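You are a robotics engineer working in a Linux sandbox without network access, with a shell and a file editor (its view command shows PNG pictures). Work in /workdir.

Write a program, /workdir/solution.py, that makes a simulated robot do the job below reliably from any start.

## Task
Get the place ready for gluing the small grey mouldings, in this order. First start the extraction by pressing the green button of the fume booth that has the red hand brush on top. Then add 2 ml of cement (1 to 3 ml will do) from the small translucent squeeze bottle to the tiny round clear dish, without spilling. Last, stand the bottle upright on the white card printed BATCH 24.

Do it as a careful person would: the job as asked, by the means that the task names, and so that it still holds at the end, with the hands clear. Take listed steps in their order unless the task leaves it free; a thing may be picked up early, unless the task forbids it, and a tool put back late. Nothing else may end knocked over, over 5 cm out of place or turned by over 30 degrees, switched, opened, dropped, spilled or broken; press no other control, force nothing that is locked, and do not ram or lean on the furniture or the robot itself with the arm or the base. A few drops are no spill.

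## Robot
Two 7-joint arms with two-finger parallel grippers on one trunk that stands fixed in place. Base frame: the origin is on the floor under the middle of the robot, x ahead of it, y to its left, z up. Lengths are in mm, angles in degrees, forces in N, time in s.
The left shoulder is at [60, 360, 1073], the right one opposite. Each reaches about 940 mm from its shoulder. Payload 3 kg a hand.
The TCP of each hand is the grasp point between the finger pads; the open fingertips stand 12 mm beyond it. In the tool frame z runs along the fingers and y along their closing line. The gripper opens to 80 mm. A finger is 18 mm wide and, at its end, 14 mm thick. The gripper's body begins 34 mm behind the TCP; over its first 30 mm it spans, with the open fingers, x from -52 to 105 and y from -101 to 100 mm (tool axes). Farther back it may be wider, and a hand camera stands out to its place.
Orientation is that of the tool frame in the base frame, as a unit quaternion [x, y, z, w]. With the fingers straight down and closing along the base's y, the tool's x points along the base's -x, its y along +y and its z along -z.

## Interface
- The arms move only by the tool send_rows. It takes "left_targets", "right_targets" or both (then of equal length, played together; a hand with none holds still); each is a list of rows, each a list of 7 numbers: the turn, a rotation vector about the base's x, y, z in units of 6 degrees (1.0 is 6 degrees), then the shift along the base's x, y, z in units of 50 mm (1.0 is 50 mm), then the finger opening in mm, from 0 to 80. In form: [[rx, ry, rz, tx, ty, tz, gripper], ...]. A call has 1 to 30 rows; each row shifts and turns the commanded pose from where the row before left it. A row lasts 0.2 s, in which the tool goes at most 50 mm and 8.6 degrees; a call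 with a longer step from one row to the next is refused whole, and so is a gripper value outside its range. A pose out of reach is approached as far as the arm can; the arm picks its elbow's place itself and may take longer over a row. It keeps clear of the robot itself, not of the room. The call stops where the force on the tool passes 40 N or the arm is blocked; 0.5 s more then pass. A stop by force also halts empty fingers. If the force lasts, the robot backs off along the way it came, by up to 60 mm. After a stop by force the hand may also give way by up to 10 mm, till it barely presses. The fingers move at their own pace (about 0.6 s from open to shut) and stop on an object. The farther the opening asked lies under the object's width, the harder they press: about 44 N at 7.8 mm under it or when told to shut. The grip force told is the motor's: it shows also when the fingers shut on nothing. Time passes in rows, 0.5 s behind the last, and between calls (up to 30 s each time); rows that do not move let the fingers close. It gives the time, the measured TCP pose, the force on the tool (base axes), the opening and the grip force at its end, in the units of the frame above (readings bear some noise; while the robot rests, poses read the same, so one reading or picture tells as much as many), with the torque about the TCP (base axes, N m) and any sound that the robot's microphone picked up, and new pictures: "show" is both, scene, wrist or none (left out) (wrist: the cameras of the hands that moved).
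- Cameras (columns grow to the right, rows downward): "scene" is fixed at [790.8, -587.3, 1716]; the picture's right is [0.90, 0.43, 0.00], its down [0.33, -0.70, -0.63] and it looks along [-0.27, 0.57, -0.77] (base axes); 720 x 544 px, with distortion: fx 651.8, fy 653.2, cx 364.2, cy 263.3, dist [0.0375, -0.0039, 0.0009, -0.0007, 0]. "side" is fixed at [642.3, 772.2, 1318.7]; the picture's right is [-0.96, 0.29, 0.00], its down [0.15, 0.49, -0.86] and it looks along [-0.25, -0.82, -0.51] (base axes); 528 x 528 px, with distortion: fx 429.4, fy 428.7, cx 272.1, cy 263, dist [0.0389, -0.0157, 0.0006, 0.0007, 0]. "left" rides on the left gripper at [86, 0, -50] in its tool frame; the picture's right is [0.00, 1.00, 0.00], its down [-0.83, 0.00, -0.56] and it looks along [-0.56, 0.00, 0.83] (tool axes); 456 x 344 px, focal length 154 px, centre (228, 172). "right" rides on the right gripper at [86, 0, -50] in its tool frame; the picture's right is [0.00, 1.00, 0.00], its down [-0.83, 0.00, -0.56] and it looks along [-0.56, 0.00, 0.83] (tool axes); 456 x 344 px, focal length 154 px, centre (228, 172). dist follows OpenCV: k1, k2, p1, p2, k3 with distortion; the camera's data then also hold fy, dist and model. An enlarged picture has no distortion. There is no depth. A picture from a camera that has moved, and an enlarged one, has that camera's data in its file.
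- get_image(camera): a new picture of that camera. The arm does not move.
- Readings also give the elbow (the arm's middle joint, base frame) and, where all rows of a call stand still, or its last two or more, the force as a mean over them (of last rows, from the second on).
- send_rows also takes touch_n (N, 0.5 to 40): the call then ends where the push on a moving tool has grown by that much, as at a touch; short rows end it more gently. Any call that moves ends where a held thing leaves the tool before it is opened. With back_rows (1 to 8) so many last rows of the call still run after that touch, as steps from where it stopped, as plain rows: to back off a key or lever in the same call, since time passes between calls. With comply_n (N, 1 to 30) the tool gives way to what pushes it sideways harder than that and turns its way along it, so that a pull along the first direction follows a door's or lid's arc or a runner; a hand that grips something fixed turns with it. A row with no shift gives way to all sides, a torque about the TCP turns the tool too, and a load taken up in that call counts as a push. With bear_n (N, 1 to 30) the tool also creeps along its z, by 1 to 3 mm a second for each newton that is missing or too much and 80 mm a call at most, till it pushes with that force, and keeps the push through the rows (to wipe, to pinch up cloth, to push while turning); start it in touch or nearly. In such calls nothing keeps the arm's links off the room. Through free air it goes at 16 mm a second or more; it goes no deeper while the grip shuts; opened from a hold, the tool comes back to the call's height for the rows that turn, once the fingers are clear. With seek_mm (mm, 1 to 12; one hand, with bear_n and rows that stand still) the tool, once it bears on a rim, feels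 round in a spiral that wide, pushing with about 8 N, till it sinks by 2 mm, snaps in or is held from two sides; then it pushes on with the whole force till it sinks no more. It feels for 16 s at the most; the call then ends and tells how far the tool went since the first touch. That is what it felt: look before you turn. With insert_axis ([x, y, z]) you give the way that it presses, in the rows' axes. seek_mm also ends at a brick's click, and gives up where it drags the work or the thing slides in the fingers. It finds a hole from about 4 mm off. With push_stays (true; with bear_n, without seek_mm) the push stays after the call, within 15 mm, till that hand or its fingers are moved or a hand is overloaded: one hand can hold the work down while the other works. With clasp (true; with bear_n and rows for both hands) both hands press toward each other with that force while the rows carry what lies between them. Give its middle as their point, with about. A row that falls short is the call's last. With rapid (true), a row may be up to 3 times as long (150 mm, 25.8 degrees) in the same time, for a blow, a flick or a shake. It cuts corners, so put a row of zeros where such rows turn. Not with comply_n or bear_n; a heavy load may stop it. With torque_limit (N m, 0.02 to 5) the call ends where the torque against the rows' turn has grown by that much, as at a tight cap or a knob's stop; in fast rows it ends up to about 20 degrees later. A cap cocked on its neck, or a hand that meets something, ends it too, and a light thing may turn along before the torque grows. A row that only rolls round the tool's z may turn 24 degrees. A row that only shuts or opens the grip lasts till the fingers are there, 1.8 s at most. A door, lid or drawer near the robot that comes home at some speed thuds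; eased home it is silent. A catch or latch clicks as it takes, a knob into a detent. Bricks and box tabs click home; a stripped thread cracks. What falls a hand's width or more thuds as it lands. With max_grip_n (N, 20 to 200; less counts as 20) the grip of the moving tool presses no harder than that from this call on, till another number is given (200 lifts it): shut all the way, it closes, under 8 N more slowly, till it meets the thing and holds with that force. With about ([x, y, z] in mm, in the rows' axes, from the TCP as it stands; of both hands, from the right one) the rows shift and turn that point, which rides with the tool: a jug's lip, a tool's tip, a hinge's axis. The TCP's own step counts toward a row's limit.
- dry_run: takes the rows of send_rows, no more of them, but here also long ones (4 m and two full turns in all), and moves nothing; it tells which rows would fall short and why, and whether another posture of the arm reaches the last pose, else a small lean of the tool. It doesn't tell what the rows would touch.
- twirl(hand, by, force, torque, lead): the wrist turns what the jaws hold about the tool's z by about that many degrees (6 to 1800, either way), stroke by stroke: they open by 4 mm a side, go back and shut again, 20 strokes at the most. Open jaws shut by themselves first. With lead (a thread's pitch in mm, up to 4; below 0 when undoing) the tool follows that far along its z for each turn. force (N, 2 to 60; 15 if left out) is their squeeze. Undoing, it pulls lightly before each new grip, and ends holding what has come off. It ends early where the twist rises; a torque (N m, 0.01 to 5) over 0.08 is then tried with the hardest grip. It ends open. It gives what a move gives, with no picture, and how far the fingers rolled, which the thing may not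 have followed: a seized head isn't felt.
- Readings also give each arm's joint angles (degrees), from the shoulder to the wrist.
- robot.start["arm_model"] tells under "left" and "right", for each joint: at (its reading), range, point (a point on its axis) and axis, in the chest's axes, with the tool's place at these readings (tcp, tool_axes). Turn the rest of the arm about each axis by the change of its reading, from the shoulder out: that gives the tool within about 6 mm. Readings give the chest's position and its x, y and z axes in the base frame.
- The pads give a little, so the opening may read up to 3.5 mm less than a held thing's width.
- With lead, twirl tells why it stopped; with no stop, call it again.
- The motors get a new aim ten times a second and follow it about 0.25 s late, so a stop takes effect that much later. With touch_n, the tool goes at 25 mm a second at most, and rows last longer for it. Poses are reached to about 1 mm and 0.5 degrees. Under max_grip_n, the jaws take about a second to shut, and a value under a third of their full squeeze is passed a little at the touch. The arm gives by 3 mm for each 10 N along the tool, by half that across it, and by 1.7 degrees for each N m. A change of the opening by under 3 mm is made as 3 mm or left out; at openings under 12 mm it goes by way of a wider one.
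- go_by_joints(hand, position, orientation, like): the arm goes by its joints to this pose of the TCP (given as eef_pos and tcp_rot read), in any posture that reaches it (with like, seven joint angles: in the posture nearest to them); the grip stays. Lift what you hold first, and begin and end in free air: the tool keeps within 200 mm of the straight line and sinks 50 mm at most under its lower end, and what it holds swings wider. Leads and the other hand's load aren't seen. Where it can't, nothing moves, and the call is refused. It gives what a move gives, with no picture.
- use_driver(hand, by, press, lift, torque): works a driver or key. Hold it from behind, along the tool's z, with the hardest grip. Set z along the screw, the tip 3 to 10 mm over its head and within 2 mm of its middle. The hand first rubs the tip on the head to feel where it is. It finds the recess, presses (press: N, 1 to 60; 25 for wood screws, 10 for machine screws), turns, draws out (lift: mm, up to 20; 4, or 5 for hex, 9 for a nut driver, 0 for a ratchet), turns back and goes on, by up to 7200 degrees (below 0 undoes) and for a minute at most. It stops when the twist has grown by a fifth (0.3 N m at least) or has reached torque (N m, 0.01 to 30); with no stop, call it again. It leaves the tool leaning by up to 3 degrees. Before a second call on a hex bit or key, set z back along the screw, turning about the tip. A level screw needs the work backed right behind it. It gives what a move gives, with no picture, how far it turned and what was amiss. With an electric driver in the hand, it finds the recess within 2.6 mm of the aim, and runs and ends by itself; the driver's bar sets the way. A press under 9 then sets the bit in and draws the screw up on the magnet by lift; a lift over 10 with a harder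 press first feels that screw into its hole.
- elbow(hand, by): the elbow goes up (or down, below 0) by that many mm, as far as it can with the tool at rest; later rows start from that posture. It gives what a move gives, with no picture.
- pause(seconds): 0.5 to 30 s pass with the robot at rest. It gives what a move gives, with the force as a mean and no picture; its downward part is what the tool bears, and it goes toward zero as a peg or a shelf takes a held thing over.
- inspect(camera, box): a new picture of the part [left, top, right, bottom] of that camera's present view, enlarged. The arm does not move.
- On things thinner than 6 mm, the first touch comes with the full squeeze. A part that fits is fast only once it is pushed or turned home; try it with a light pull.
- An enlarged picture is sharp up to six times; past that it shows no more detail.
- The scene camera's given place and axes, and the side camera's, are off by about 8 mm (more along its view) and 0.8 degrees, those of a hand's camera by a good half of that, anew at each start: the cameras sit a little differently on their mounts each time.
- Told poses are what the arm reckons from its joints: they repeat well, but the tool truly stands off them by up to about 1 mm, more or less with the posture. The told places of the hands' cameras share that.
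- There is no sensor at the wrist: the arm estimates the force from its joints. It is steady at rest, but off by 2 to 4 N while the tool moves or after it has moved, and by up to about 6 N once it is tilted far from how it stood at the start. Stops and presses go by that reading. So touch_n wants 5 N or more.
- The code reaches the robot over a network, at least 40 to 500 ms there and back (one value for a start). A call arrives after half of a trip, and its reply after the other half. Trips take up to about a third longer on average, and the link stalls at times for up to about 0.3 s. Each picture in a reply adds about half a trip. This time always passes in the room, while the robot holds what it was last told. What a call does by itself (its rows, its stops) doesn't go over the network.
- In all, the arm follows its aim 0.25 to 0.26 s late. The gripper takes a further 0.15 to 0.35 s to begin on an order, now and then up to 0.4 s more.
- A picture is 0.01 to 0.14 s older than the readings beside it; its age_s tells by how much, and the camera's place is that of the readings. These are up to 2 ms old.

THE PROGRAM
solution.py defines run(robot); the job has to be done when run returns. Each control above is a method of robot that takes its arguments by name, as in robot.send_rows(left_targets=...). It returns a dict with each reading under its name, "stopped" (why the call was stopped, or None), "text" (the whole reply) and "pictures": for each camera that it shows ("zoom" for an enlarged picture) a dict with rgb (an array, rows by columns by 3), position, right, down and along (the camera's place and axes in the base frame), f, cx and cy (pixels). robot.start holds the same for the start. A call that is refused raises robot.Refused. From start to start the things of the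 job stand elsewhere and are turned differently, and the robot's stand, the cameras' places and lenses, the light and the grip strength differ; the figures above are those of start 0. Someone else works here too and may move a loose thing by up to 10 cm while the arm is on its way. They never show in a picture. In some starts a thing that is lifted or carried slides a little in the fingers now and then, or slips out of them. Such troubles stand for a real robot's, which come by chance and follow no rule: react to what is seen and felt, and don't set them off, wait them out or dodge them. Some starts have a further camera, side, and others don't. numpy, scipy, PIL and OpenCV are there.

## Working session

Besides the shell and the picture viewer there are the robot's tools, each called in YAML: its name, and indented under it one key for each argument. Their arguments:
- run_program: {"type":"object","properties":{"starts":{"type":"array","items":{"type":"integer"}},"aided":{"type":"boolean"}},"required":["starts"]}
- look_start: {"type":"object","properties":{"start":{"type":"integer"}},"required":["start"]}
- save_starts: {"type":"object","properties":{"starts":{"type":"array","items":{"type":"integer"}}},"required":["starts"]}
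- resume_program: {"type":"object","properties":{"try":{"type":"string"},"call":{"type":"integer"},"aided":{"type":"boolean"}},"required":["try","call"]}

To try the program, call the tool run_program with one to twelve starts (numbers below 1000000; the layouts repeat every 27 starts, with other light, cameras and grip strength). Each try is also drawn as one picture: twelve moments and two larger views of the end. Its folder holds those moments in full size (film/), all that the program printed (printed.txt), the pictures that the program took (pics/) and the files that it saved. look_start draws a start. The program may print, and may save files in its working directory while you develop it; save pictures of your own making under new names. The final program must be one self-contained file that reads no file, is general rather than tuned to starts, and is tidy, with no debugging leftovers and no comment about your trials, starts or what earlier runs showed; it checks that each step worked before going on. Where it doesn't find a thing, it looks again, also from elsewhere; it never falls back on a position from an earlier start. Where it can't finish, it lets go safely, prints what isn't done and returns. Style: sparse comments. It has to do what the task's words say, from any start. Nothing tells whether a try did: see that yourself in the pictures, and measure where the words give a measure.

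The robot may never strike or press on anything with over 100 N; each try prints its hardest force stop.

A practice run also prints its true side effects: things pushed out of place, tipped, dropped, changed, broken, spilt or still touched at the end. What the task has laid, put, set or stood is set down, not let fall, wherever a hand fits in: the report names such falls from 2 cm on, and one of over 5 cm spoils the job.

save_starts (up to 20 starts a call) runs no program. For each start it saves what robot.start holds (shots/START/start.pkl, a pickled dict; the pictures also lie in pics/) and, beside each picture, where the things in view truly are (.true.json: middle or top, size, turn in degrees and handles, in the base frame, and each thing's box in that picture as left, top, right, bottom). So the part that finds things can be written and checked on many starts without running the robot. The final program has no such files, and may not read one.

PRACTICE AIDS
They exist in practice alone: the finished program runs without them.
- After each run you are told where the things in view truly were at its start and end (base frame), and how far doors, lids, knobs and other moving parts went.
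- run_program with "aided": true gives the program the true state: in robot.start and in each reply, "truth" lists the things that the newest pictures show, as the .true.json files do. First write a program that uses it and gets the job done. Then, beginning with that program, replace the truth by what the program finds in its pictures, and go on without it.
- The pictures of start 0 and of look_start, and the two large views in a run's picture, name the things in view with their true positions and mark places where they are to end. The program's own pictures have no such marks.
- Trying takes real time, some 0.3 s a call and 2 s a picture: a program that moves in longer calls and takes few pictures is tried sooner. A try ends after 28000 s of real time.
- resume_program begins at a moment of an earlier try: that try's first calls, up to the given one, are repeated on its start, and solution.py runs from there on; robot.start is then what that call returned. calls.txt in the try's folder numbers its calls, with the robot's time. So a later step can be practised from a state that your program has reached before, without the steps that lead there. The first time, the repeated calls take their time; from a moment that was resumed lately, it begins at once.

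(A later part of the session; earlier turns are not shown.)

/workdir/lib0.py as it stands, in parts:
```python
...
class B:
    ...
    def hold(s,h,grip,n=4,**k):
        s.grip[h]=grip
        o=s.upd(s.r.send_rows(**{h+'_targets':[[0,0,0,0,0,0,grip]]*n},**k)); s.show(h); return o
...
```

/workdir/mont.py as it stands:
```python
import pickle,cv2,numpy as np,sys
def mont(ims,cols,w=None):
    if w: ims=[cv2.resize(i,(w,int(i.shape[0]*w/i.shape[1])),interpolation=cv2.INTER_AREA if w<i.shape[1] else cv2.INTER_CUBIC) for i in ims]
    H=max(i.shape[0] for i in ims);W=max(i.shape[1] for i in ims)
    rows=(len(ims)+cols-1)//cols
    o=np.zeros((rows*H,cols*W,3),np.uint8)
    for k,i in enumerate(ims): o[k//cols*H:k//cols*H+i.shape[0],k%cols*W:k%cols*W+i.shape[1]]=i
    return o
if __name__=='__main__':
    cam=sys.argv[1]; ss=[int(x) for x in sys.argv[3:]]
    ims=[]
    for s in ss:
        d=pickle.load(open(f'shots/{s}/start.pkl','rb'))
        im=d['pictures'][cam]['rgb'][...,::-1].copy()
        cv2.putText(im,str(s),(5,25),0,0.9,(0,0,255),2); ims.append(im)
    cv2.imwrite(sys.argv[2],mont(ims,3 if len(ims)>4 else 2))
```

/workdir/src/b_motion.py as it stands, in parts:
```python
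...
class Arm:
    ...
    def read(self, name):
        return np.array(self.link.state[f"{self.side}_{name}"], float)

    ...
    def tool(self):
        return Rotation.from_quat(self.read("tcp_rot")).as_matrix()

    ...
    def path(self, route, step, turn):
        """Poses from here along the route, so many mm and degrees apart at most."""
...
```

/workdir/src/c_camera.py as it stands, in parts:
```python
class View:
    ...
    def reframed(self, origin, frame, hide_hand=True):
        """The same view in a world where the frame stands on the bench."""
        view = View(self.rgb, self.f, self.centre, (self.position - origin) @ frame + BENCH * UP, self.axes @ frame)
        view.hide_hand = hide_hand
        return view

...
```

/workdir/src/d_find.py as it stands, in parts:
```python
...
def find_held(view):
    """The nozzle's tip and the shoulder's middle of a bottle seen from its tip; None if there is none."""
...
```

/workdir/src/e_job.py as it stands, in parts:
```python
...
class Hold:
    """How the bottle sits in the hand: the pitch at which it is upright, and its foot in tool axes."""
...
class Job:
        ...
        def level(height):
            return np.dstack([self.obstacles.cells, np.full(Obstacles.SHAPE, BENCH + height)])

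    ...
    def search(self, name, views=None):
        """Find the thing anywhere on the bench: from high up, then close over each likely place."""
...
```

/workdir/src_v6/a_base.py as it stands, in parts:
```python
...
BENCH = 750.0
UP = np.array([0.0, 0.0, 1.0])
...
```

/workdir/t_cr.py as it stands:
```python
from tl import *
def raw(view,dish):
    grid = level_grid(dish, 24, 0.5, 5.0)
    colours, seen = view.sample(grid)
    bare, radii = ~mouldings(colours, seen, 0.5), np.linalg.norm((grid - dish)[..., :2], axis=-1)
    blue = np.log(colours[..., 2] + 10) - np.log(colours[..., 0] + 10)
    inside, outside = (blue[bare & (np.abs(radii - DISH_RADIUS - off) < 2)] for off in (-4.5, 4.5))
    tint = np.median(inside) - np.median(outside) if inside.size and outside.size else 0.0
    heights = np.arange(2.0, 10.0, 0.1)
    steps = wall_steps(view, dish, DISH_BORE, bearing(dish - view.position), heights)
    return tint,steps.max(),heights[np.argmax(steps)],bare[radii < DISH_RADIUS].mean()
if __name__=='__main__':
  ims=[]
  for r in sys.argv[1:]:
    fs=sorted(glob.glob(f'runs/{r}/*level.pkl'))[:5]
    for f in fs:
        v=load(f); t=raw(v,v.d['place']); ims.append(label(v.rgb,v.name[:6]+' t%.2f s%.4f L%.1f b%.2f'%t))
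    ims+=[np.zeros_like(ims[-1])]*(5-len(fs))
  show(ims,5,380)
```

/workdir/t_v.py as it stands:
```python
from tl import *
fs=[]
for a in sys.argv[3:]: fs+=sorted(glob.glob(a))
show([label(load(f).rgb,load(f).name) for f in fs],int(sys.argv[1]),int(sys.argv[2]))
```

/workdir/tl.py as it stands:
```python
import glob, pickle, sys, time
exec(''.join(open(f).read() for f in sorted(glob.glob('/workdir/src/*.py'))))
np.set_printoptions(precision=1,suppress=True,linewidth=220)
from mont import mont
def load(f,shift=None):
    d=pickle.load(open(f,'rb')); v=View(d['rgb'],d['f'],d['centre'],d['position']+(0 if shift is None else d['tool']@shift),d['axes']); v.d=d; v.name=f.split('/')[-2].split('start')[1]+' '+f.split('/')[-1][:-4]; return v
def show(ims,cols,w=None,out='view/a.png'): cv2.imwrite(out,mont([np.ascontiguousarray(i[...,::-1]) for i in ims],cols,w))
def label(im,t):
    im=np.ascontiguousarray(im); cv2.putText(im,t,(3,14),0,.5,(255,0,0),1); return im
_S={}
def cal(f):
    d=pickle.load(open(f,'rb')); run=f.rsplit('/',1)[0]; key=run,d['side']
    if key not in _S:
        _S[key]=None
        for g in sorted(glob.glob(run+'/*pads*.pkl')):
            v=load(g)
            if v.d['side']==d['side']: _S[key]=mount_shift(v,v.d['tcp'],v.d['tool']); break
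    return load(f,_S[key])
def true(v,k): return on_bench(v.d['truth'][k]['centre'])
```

View /workdir/view/a.png

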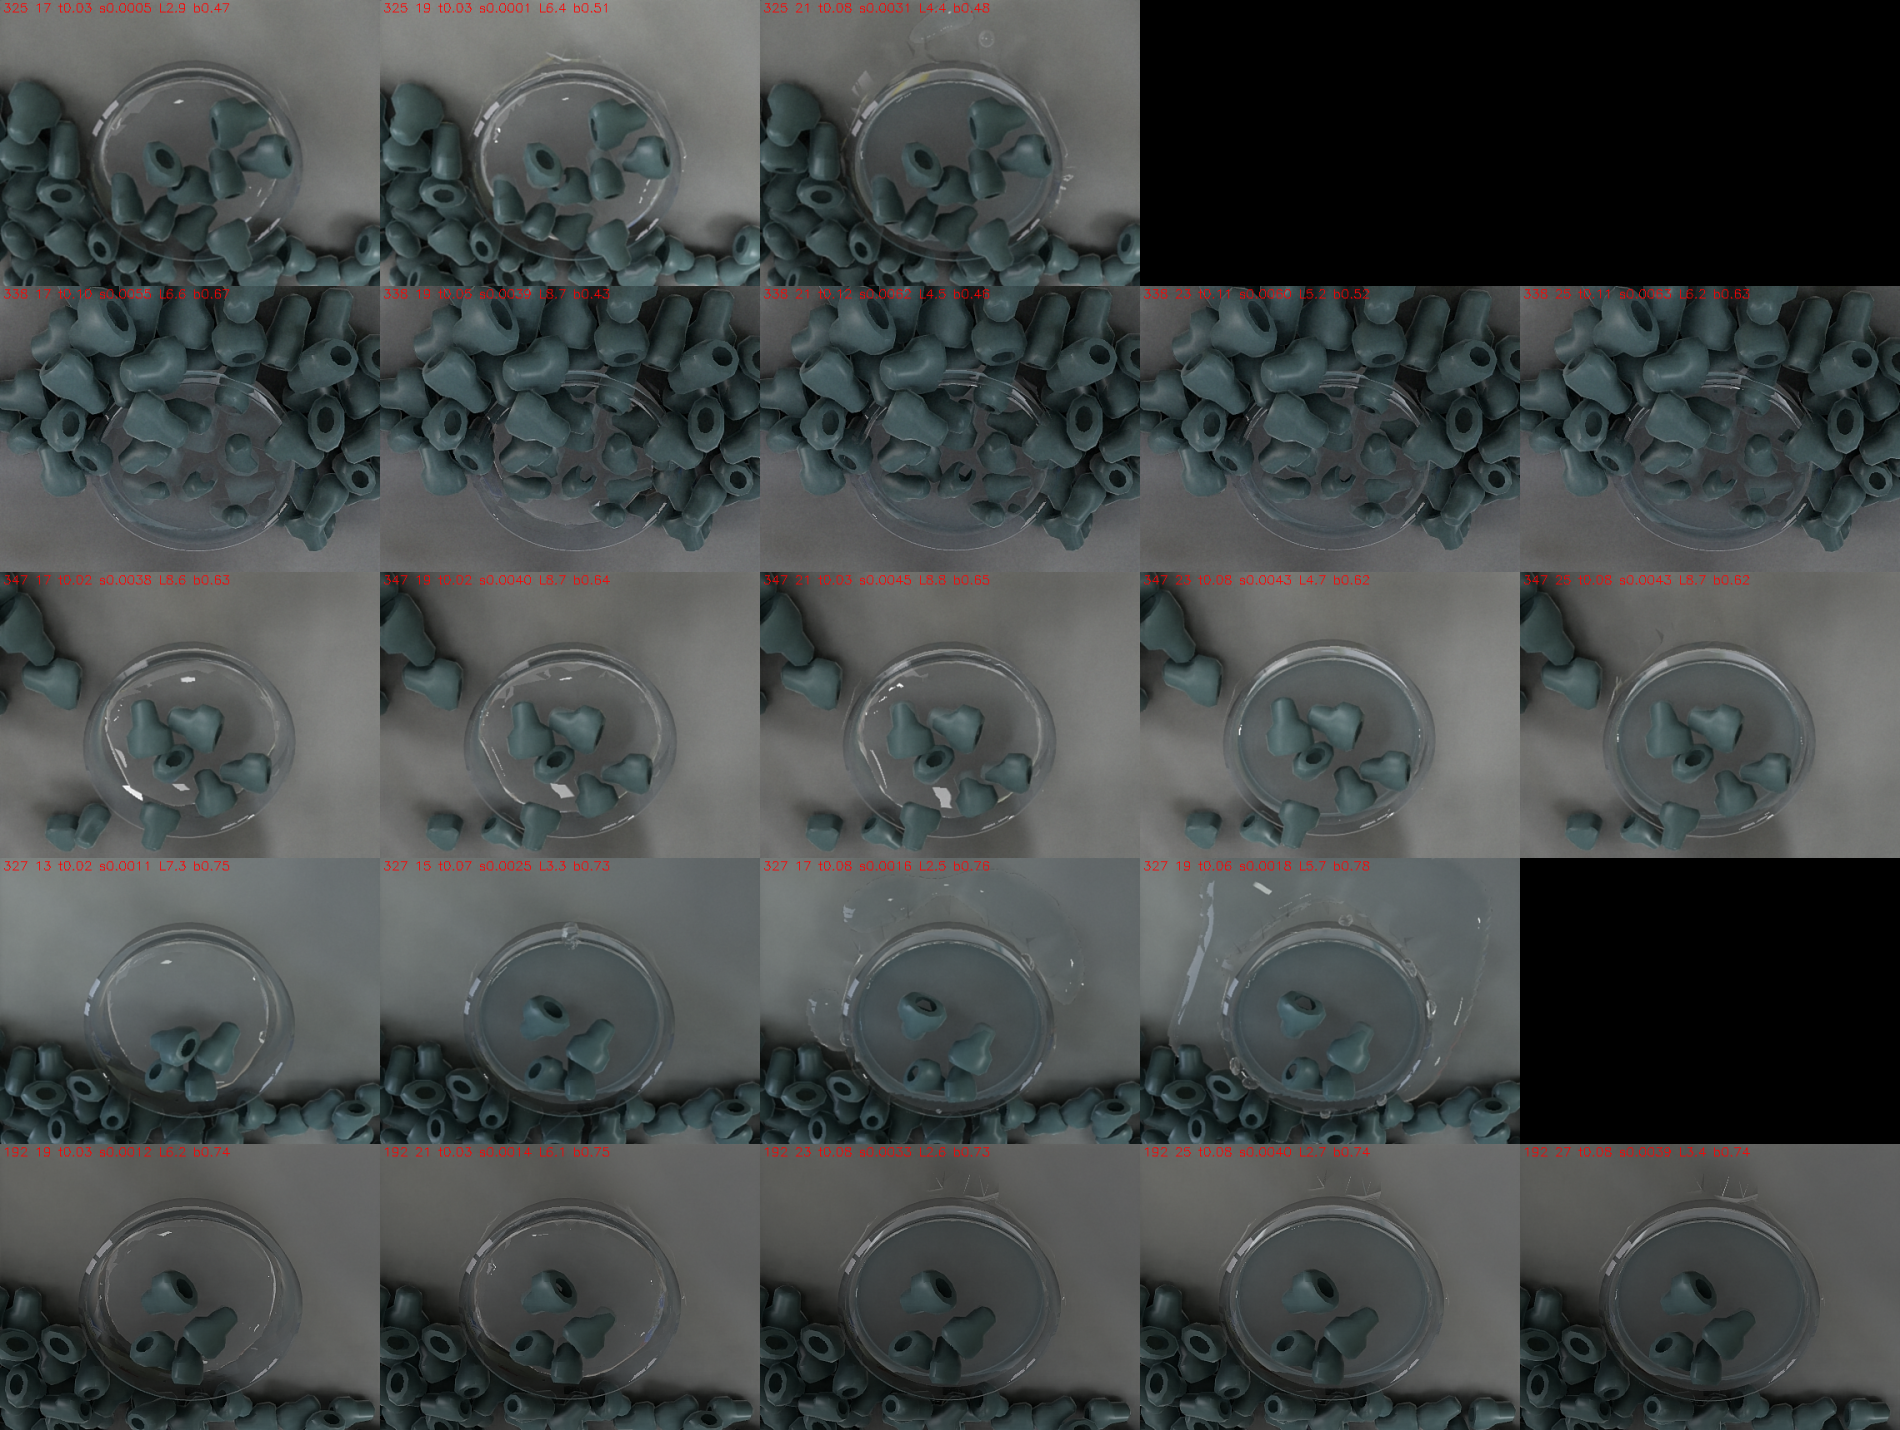

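```bash
cd /workdir && cat > t_tab.py <<'EOF'
from tl import *
import re,os
rows=[]
for r in sorted(glob.glob('runs/0[4-9]*')):
    n=int(r[5:8])
    if n<45 or not os.path.exists(r+'/printed.txt'): continue
    t=open(r+'/printed.txt').read(); m=re.search(r'DOSE h(-?\d+) l(\d+)',t); g=re.search(r'given ([\d.]+)/([\d.]+)',t)
    fs=sorted(glob.glob(r+'/*level.pkl'))
    if not m or not g: continue
    fl=re.findall(r'FILL ([\d.]+)',t); by=(float(fl[0])-float(fl[-1]))*1.5 if len(fl)>1 else np.nan
    d=pickle.load(open(fs[0],'rb')) if fs else None
    L=re.findall(r'L ([\d.]+|None)',t[m.end():g.start()])
    rows.append((int(m[1])%360,int(m[2]),r[5:],d and d['side'][0],d and np.round(d['place'][:2]),len(re.findall('>',t[m.end():g.start()])),g[1],g[2],round(by,1),' '.join(x[:3] for x in L)))
for r in sorted(rows,key=lambda r:r[:3]): print(*r)
EOF
python t_tab.py
```

```text
0 0 051_start140 l [638.  98.] 0 1.92 1.82 2.5 5.1 6.3 7.3 8.2
0 0 060_start167 l [638.  97.] 5 1.55 1.14 0.9 5.1 Non Non 6.8 7.2 7.6
0 0 063_start167 l [639.  97.] 5 1.55 1.20 1.3 5.5 Non Non 7.0 7.5 8.0
0 0 069_start329 l [638.  96.] 6 2.12 1.86 2.5 5.0 Non Non 6.6 7.1 7.4 7.9
30 0 059_start149 l [650. 462.] 3 1.64 1.64 1.8 Non
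30 0 065_start176 l [649. 461.] 1 0.45 0.45 1.7 Non
30 0 066_start203 l [649. 461.] 3 1.58 1.58 1.5 Non Non Non Non
30 0 066_start212 l [753. 343.] 2 1.55 1.55 -0.7 Non Non Non
30 0 066_start230 l [650. 461.] 4 1.55 1.55 1.9 Non Non Non Non Non
30 0 069_start338 l [648. 462.] 4 1.75 1.75 2.4 Non Non Non Non Non
30 4 051_start138 l [746. 388.] 0 1.55 1.55 2.8 Non
30 4 067_start246 None None 4 1.57 1.57 34.9 
30 8 048_start122 l [648. 461.] 0 2.24 2.24 nan Non Non Non
30 8 068_start300 None None 3 1.73 1.73 28.8 
30 8 069_start327 l [745. 388.] 3 1.73 1.73 5.2 Non Non Non Non
45 0 059_start147 l [677. 121.] 4 2.11 1.72 0.7 4.3 Non 5.8 6.6 7.7
45 0 064_start174 l [677. 121.] 4 1.55 1.27 1.6 4.0 Non Non 5.3 6.5
45 0 067_start266 None None 4 1.52 1.52 33.7 
45 4 051_start136 l [684. 395.] 0 1.52 1.52 1.6 Non
45 4 057_start163 l [685. 394.] 2 1.96 1.96 1.4 Non Non Non
45 4 057_start165 l [745. 388.] 2 1.68 1.68 0.3 Non Non Non
45 4 066_start192 l [745. 387.] 5 1.72 1.72 0.9 Non Non Non Non Non Non
45 4 066_start217 l [685. 395.] 3 1.52 1.52 1.7 Non Non Non Non
45 4 069_start325 l [685. 395.] 2 1.37 1.37 1.6 Non Non Non
45 8 048_start114 l [785. 256.] 0 1.92 0.33 nan 4.6 7.7
45 8 060_start155 l [713.  94.] 5 1.86 1.68 1.6 4.5 Non 5.8 6.6 6.7 7.5
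55 12 060_start168 l [784. 254.] 4 2.05 1.21 1.7 4.5 Non 5.5 6.5 7.8
60 0 051_start133 l [734. 200.] 0 1.71 2.22 3.6 4.2 4.2 4.5 6.6 Non
60 0 059_start152 l [542. 295.] 4 1.67 1.31 1.6 5.0 Non 6.6 7.3 7.7
60 0 060_start160 l [734. 200.] 5 1.55 1.75 1.8 5.1 Non 5.9 6.8 7.0 7.6
60 0 067_start273 None None 3 1.54 1.54 35.0 
60 4 066_start190 l [685. 394.] 4 1.76 1.76 1.6 Non Non Non Non Non
60 8 067_start293 None None 3 1.52 1.52 31.9 
75 0 048_start124 l [760. 371.] 0 1.80 2.31 nan 4.9 5.1 5.1 6.6 7.8
75 0 048_start125 l [544. 293.] 0 2.11 1.60 nan 4.2 5.9 6.3 7.6
75 0 048_start127 l [784. 274.] 0 2.36 2.76 nan 4.4 4.5 4.3 Non 8.2
75 0 049_start131 l [753. 344.] 0 1.64 1.64 2.0 Non
75 0 049_start132 l [771. 316.] 0 1.86 1.93 2.1 4.3 Non 6.5 7.3
75 0 057_start158 l [753. 343.] 2 1.47 1.47 0.4 Non Non Non
75 0 058_start145 l [784. 320.] 3 1.89 1.89 1.3 5.3 Non Non Non
75 0 059_start151 l [761. 369.] 2 1.30 0.67 1.1 3.9 Non 6.0
75 0 064_start172 l [784. 321.] 6 1.80 1.92 2.4 4.6 Non Non 6.1 6.8 7.0 7.5
75 0 069_start347 l [753. 345.] 4 1.52 1.52 1.4 Non Non Non Non Non
75 4 054_start133 l [735. 200.] 2 0.88 1.75 2.0 3.9 3.9 Non Non Non
75 4 059_start154 l [784. 274.] 7 1.86 1.77 2.9 4.6 4.4 Non Non 5.8 Non Non 7.6
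75 4 060_start159 l [771. 317.] 5 1.55 1.69 1.7 4.5 Non Non 6.2 6.8 7.0
75 4 061_start159 l [771. 317.] 4 1.76 1.76 1.2 Non
75 8 068_start320 None None 4 1.72 1.72 34.7 
75 12 051_start141 l [785. 255.] 0 1.74 1.61 0.9 5.2 Non 8.0
90 0 067_start284 None None 4 1.78 1.78 33.8 
90 0 068_start311 None None 3 1.69 1.69 34.6 
90 4 048_start123 l [732. 265.] 0 1.61 1.56 nan 4.9 Non 7.0 7.5
90 4 058_start144 l [421. 270.] 2 1.53 1.53 1.4 4.8 Non 6.6
90 4 059_start150 l [732. 264.] 5 1.86 1.60 1.3 4.8 Non 6.6 7.1 7.1 7.8
90 4 065_start171 l [421. 270.] 4 1.74 1.28 1.2 4.4 Non Non 6.1 7.2
105 0 057_start144 l [421. 270.] 3 2.12 2.12 1.5 4.6 Non 6.4 7.3
105 0 058_start146 l [561. 376.] 2 1.94 1.94 1.9 4.4 5.7 7.1
105 0 060_start156 l [533. 405.] 5 1.74 1.62 1.3 4.1 Non Non 5.7 6.1 6.9
105 0 061_start156 l [533. 405.] 3 1.61 1.61 0.9 Non
105 0 067_start271 None None 3 1.79 1.79 34.1 
105 0 068_start298 None None 2 1.55 1.55 34.6 
105 4 064_start171 l [420. 270.] 6 1.98 1.96 2.3 4.6 Non Non 6.2 6.6 6.8 7.8
105 7 056_start110 l [474. 316.] 6 1.86 2.16 1.7 4.9 Non Non 6.4 6.8 7.2 7.9
105 7 056_start83 l [473. 316.] 5 1.67 2.26 1.4 4.2 Non Non 5.9 6.2 6.9
120 0 048_start121 l [507.  90.] 0 1.05 1.82 nan 5.2 5.1 6.9
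120 0 064_start173 l [561. 377.] 4 1.36 1.29 2.0 4.6 Non 6.1 6.3 6.8
120 0 067_start244 None None 4 1.58 1.58 34.6 
135 4 067_start257 None None 4 1.79 1.79 34.5 
150 0 049_start129 l [533. 406.] 0 1.86 2.48 1.8 3.9 Non 5.9 6.9
180 0 059_start148 l [507.  90.] 6 2.05 1.63 2.2 5.0 5.1 Non 6.5 6.8 7.3 8.3
180 0 065_start175 l [507.  90.] 5 1.92 1.69 2.5 4.8 Non Non 6.8 7.1 7.9
210 4 049_start135 l [546. 110.] 0 2.29 2.29 1.7 4.0 5.2 7.7
210 4 060_start162 l [545. 109.] 7 1.67 1.84 1.0 4.2 Non Non 5.2 5.7 6.0 6.5 6.9
210 4 063_start162 l [545. 109.] 4 1.18 1.32 nan 3.4 Non 4.9 5.4 5.3
225 0 049_start134 l [606.  20.] 0 2.11 2.23 nan 4.1 Non 6.2 7.5
225 0 061_start161 l [605.  19.] 3 1.76 1.76 2.6 Non
240 0 048_start126 l [589. 212.] 0 1.86 2.14 nan 3.6 Non 5.4 6.6
240 0 050_start134 l [605.  20.] 0 2.11 1.85 2.5 4.6 Non 6.6 8.0
240 0 059_start153 l [589. 212.] 4 1.60 1.60 0.8 Non
240 4 060_start164 l [473. 315.] 5 1.74 2.04 2.0 5.2 Non Non 7.0 7.6 8.0
240 4 060_start166 l [522. 130.] 3 1.67 1.41 2.0 3.7 Non 5.4 6.4
240 4 069_start328 l [522. 130.] 4 2.26 1.57 2.2 4.7 Non 6.3 7.0 7.8
255 0 051_start139 l [523. 131.] 0 1.97 1.77 6.9 5.0 6.3 Non Non
255 0 054_start139 l [523. 130.] 2 0.49 1.21 2.4 5.0 4.8 Non Non Non
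255 0 054_start83 l [474. 317.] 2 0.73 1.42 1.9 4.3 4.3 Non Non Non
255 0 060_start161 l [605.  19.] 0 0.00 0.00 2.1 4.0
255 0 069_start326 l [473. 316.] 6 1.83 1.96 2.2 5.2 Non Non 6.2 6.7 6.9 7.7
255 4 051_start142 r [ 388. -241.] 0 1.86 2.03 1.6 4.2 Non 6.5 7.2
255 8 060_start157 l [704.  91.] 5 1.80 1.75 2.1 4.8 Non 6.3 6.4 6.8 7.7
270 0 057_start143 l [810. 221.] 2 1.56 1.56 1.2 4.1 Non 5.8
270 0 058_start143 l [811. 221.] 2 1.66 1.66 1.8 4.3 Non 6.3
270 4 069_start332 l [809. 222.] 3 1.75 1.08 0.8 3.2 Non Non 5.6
300 0 051_start115 r [ 386. -241.] 0 1.80 1.81 2.2 4.0 5.6 6.9
300 0 060_start169 r [ 388. -242.] 6 1.86 1.87 2.1 4.9 4.8 Non 6.0 7.2 7.3 7.9
300 0 063_start169 r [ 387. -242.] 4 1.65 1.65 1.4 Non
300 0 069_start331 r [ 387. -243.] 5 2.12 1.92 -11.7 4.7 Non 6.0 6.5 7.1 7.6
345 0 049_start128 l [713.  93.] 0 2.36 2.23 2.4 4.7 Non 6.8 8.5
345 0 049_start130 l [704.  91.] 0 1.67 1.74 2.1 4.0 5.6 6.7
```

```bash
cd /workdir && python t_v.py 4 456 'runs/069_start327/0[89]*.pkl' 'runs/069_start327/1[01]*.pkl' 'runs/069_start327/2[01]*.pkl' 'runs/069_start327/2[56]*.pkl' 'runs/069_start347/0[89]*.pkl' 'runs/069_start347/2[67]*.pkl'
```

```text
(no output)
```

View /workdir/view/a.png

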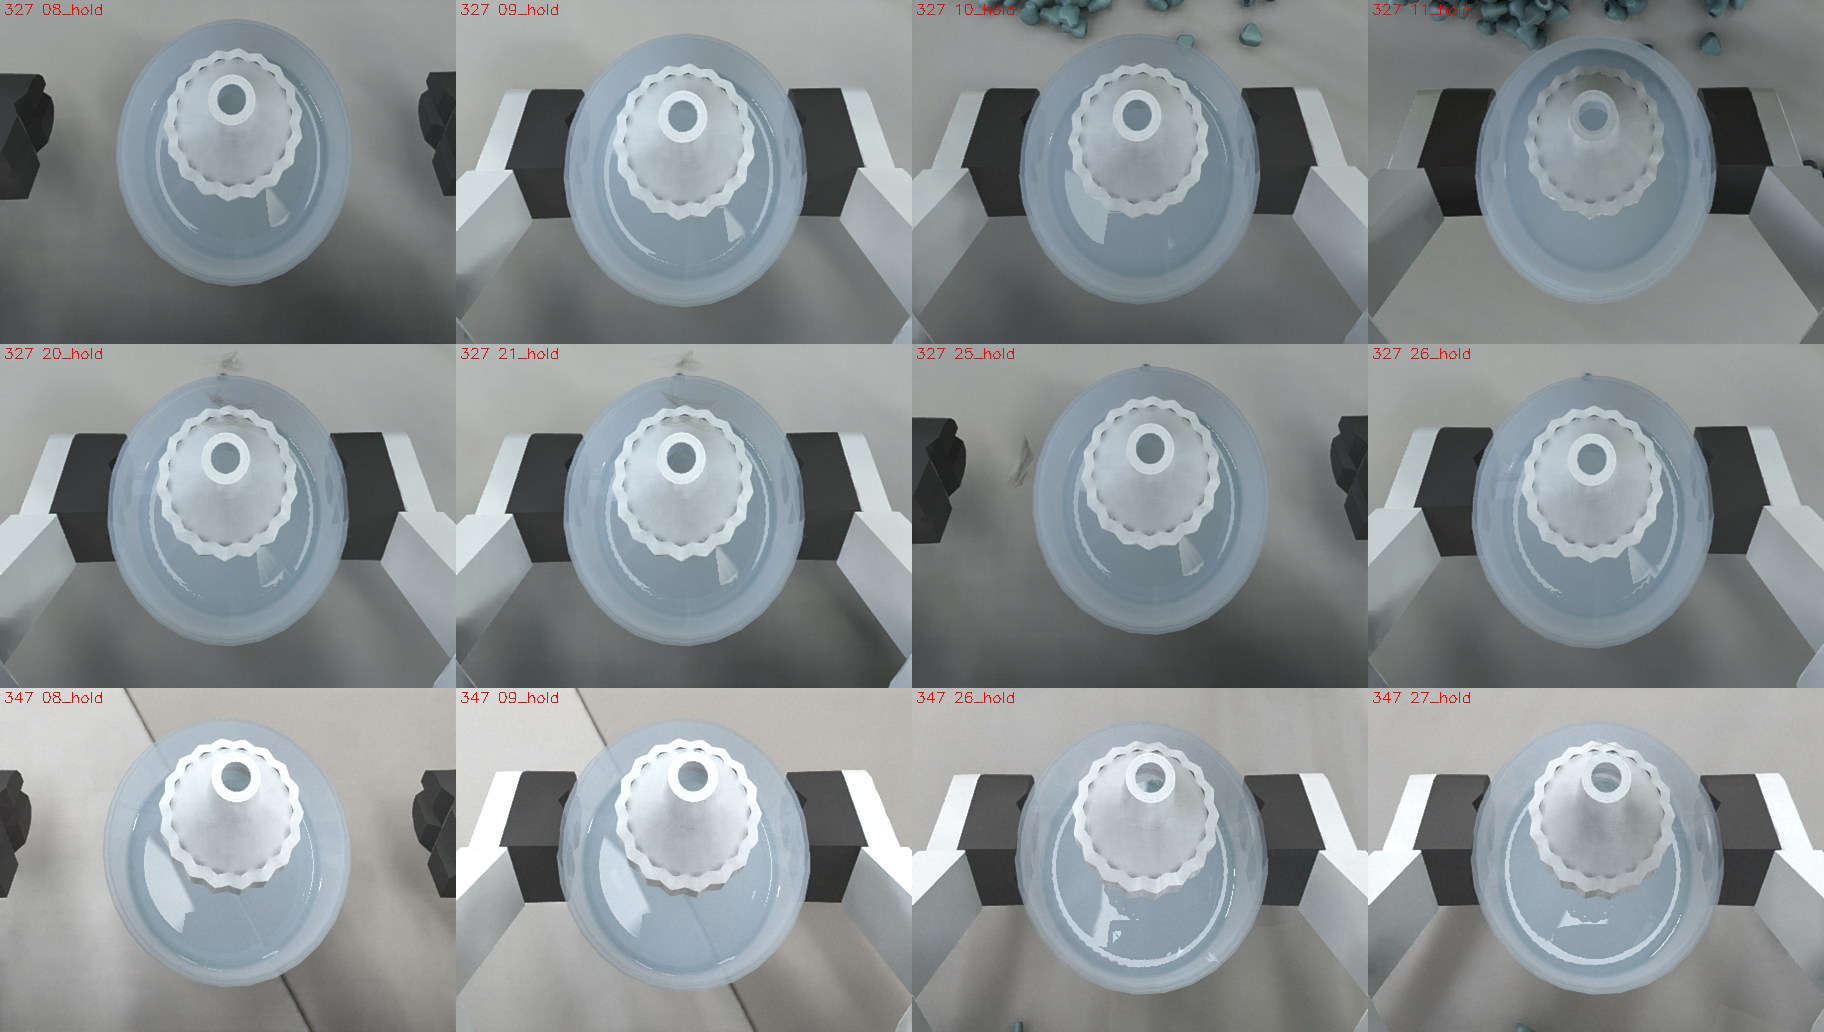

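```bash
cd /workdir && cat > t_ih.py <<'EOF'
from tl import *
ims=[]
for r in sys.argv[1:]:
    fs=[f for f in sorted(glob.glob(f'runs/{r}/*hold.pkl'))]
    vs=[v for v in map(load,fs) if v.d['hold'][0]-np.degrees(np.arctan2(v.d['tool'][2,0],-v.d['tool'][2,2]))>70][:4]
    for v in vs:
        im=v.rgb[20:230,90:370].astype(np.float32); lo,hi=np.percentile(vs[0].rgb[40:200,120:340],(15,99))
        ims.append(label(cv2.resize(np.clip((im-lo)/(hi-lo)*255,0,255).astype(np.uint8),None,fx=1.7,fy=1.7,interpolation=cv2.INTER_CUBIC),v.name))
    ims+=[np.zeros_like(ims[-1])]*(4-len(vs))
show(ims,4,476)
EOF
python t_ih.py 069_start327 069_start347 069_start338 069_start329
```

```text
(no output)
```

View /workdir/view/a.png

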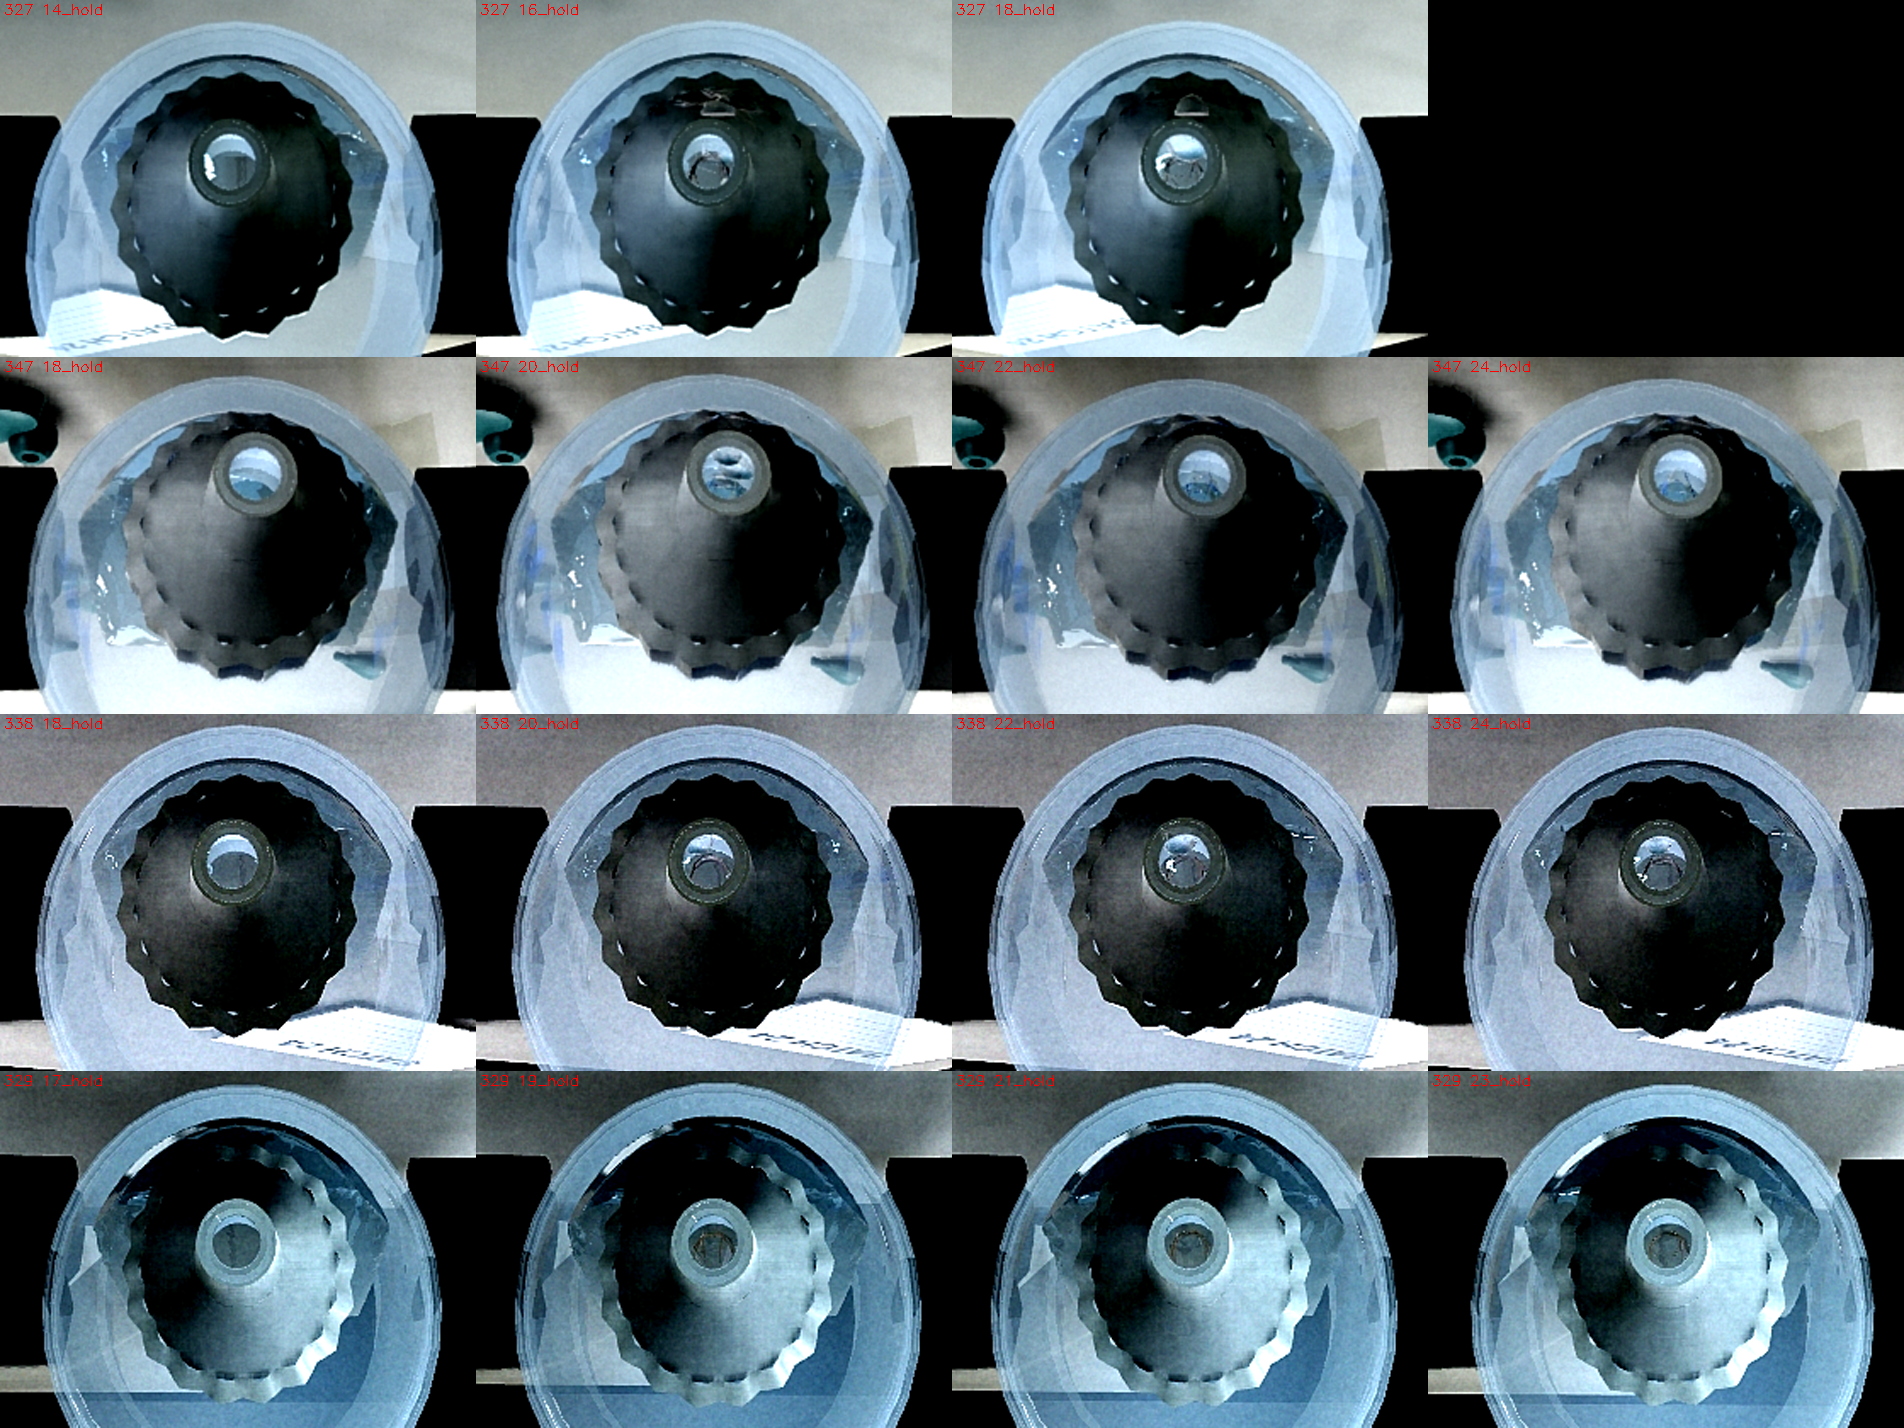

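```bash
cd /workdir && python t_cr.py 069_start332 069_start326 069_start328 && cp view/a.png view/b.png; ls runs/069_start331/*.pkl | xargs -n1 basename | tr '\n' ' '; python t_v.py 5 380 'runs/069_start331/3[5-9]*.pkl' 'runs/069_start331/4[0-9]*.pkl'
```

```text
01_pads.pkl 02_survey.pkl 03_survey.pkl 04_bottle.pkl 05_card.pkl 06_dish.pkl 07_bottle.pkl 08_bottle.pkl 09_hold.pkl 10_hold.pkl 11_hold.pkl 12_hold.pkl 13_hold.pkl 14_hold.pkl 15_hold.pkl 16_dish.pkl 17_level.pkl 18_hold.pkl 19_level.pkl 20_hold.pkl 21_level.pkl 22_hold.pkl 23_level.pkl 24_hold.pkl 25_level.pkl 26_hold.pkl 27_level.pkl 28_hold.pkl 29_hold.pkl 30_hold.pkl 31_hold.pkl 32_bottle.pkl 33_hold.pkl 34_hold.pkl 35_hold.pkl 36_hold.pkl 37_card.pkl 38_hold.pkl 39_hold.pkl 40_bottle.pkl 41_survey.pkl 42_survey.pkl 43_bottle.pkl 44_bottle.pkl 45_survey.pkl 46_survey.pkl 47_bottle.pkl 48_bottle.pkl 49_hold.pkl 50_bottle.pkl 51_hold.pkl 52_bottle.pkl 53_hold.pkl 54_bottle.pkl 55_hold.pkl 56_bottle.pkl 
```

View /workdir/view/b.png

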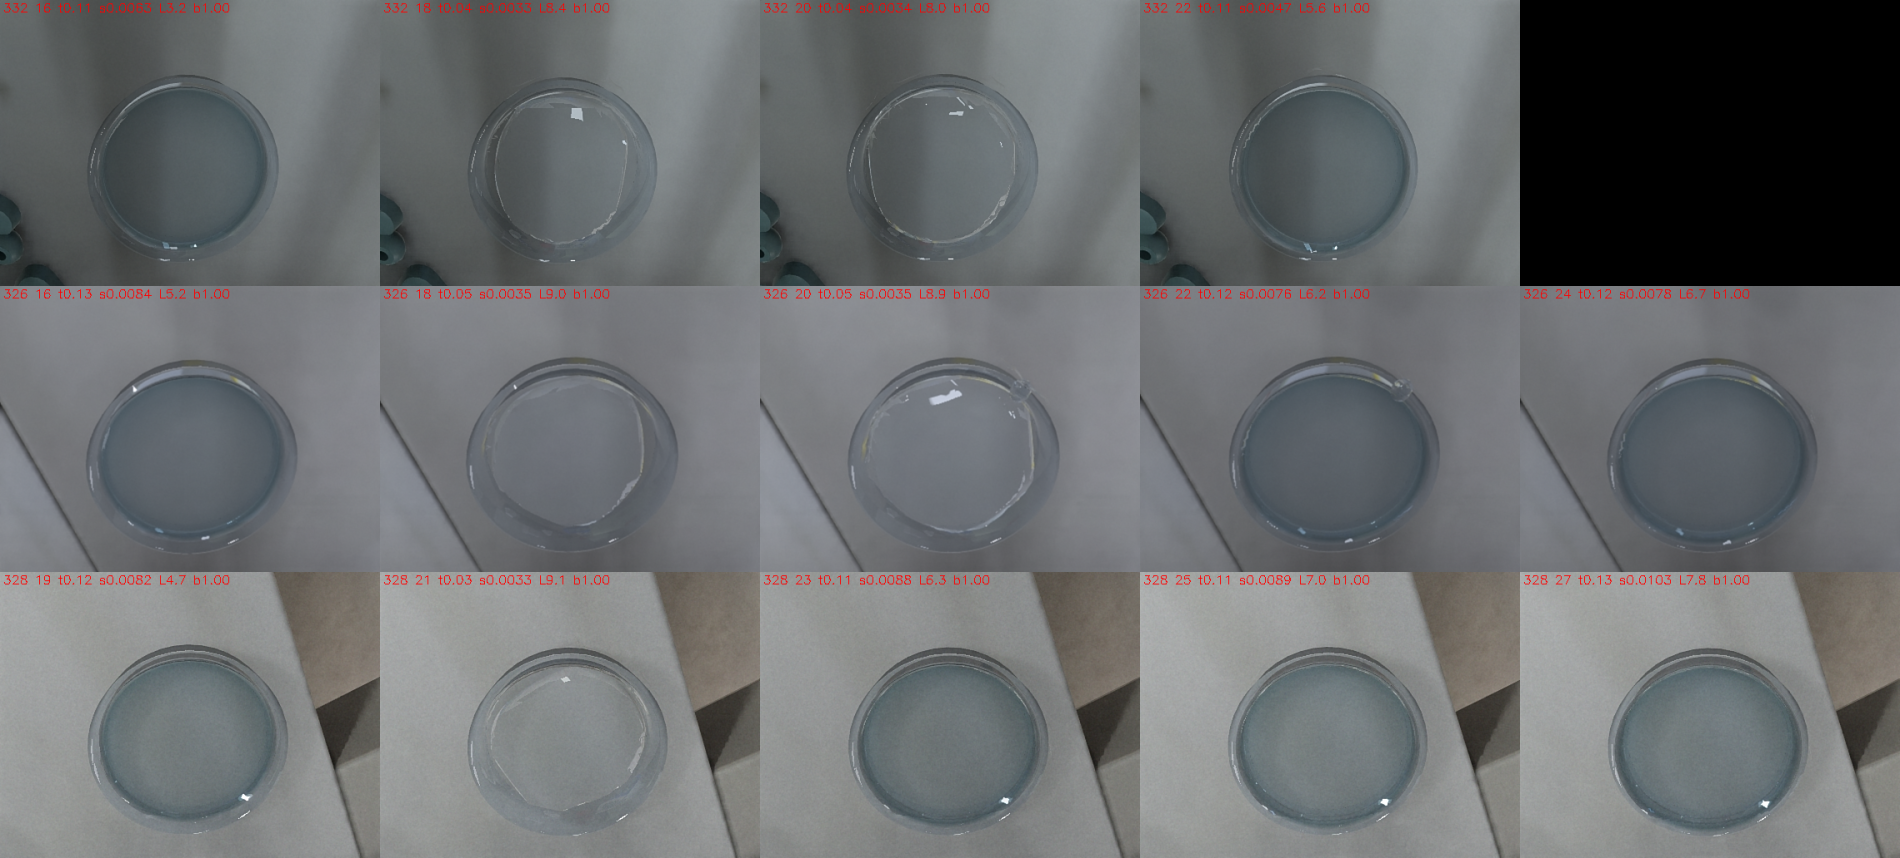

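View /workdir/view/a.png

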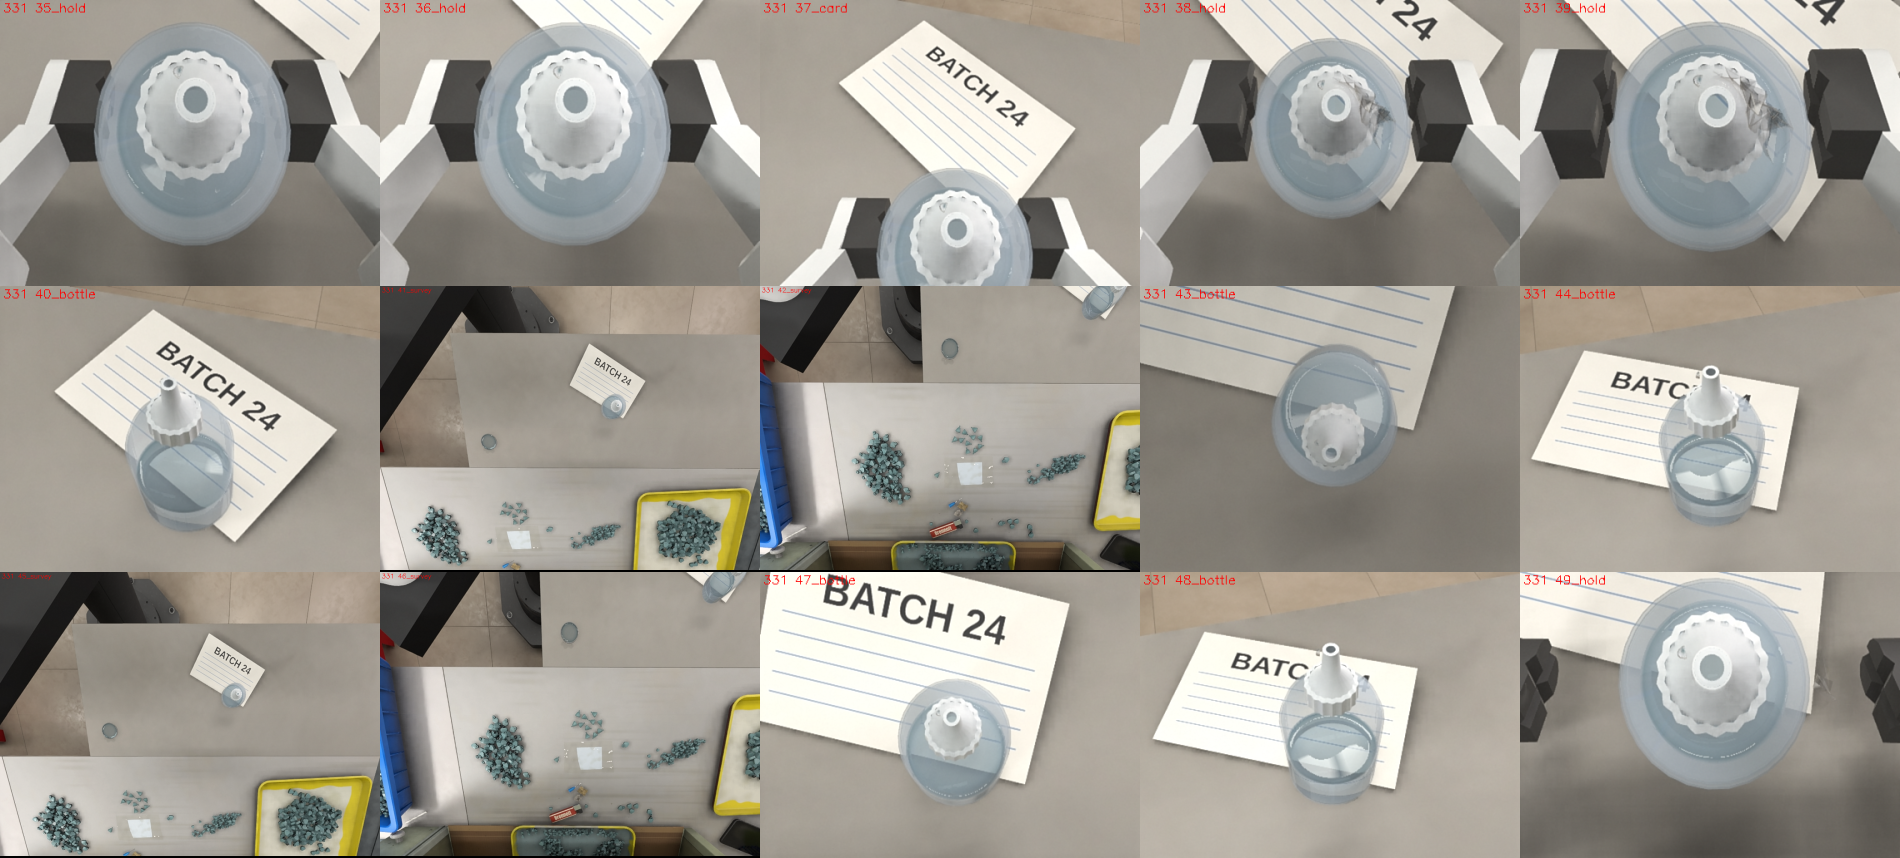

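```bash
cd /workdir; cat t_nw4.py; cat > t_lean.py <<'EOF'
from tl import *
for f in sorted(glob.glob('runs/069_start331/*hold.pkl')):
    v=load(f); d=v.d
    if d['opening']<70: continue
    h=Hold(*d['hold']); tcp,tool=d['tcp'],d['tool']
    found=find_held(v.reframed(tcp+tool@h.foot,tool@h.axes.T,hide_hand=False))
    print(v.name,h.pitch,h.foot,found and (found[0]-BENCH*UP,found[1]-BENCH*UP,np.degrees(np.arctan2((found[0]-found[1])[:2],35))))
EOF
python t_lean.py
```

```text
from tl import *
d=pickle.load(open(sys.argv[1],'rb'))
class R: start=d['start']
link=Link(R); link.state.update(d['state']); o=Obstacles(); o.layers=d['layers']; arm=Arm(link,d['side'],o)
print(arm.pose,arm.read('joint angles')); balls=arm.outline(OPEN)
for plan in np.array(d['plans']):
    print(plan[2],{n:arm.clearance(balls,plan,[m for m in o.layers if m!=n]).round(0) for n in o.layers if arm.clearance(balls,plan,[m for m in o.layers if m!=n]).min()<15})
    for t in (-360,0,360):
        p=plan+[0,0,0,t,0]
        if abs(p[0,3]-arm.pose[3])>270: continue
        for k in (1,3,4,5,6):
            routes=np.array([[*l,*p[:k]] for l in arm.free_leads(arm.pose,p[0])]); print(t,k,arm.rate(balls,routes,('bottle',),4),end=' ')
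        print()
p=np.array(d['plans'])[0][0]-[0,0,0,360,0]; j=arm.read('joint angles')[None]
for s in np.linspace(0,1,12):
    now=(arm.pose+s*(p-arm.pose))[None]; j,pts,miss=arm.chain.track(j,now); print(now[0],j[0],miss,arm.margin(balls,now,j,pts,()))
print(arm.chain.limits.T)
331 09_hold 65.7277316125604 [-33.7  -0.6  16.4] (array([-1.1, -0.1, 83. ]), array([-0.9, -0.2, 48. ]), array([-0.3,  0.1]))
331 33_hold 65.83087090953708 [-34.5   0.1  15.2] (array([-0.4,  0.1, 82.5]), array([-0.2, -0.1, 47.5]), array([-0.3,  0.3]))
331 49_hold 65.99915093797937 [-35.1   0.1  16. ] (array([ 0.3,  0.6, 83. ]), array([ 4.6, -0.7, 48. ]), array([-6.9,  2.1]))
331 51_hold 66.1316040949107 [-34.9  -0.6  15.9] (array([-1.9, -0. , 85. ]), array([ 2.4, -1. , 50. ]), array([-7. ,  1.6]))
331 53_hold 66.1353771216849 [-34.2  -0.1  14.9] (array([ 0.7, -0.3, 83. ]), array([ 4.9, -1.3, 48. ]), array([-6.9,  1.8]))
331 55_hold 65.83095211039657 [-34.1   0.3  15.6] (array([-2.1,  0.2, 84. ]), array([ 2.2, -0.9, 49. ]), array([-7.1,  1.8]))
```

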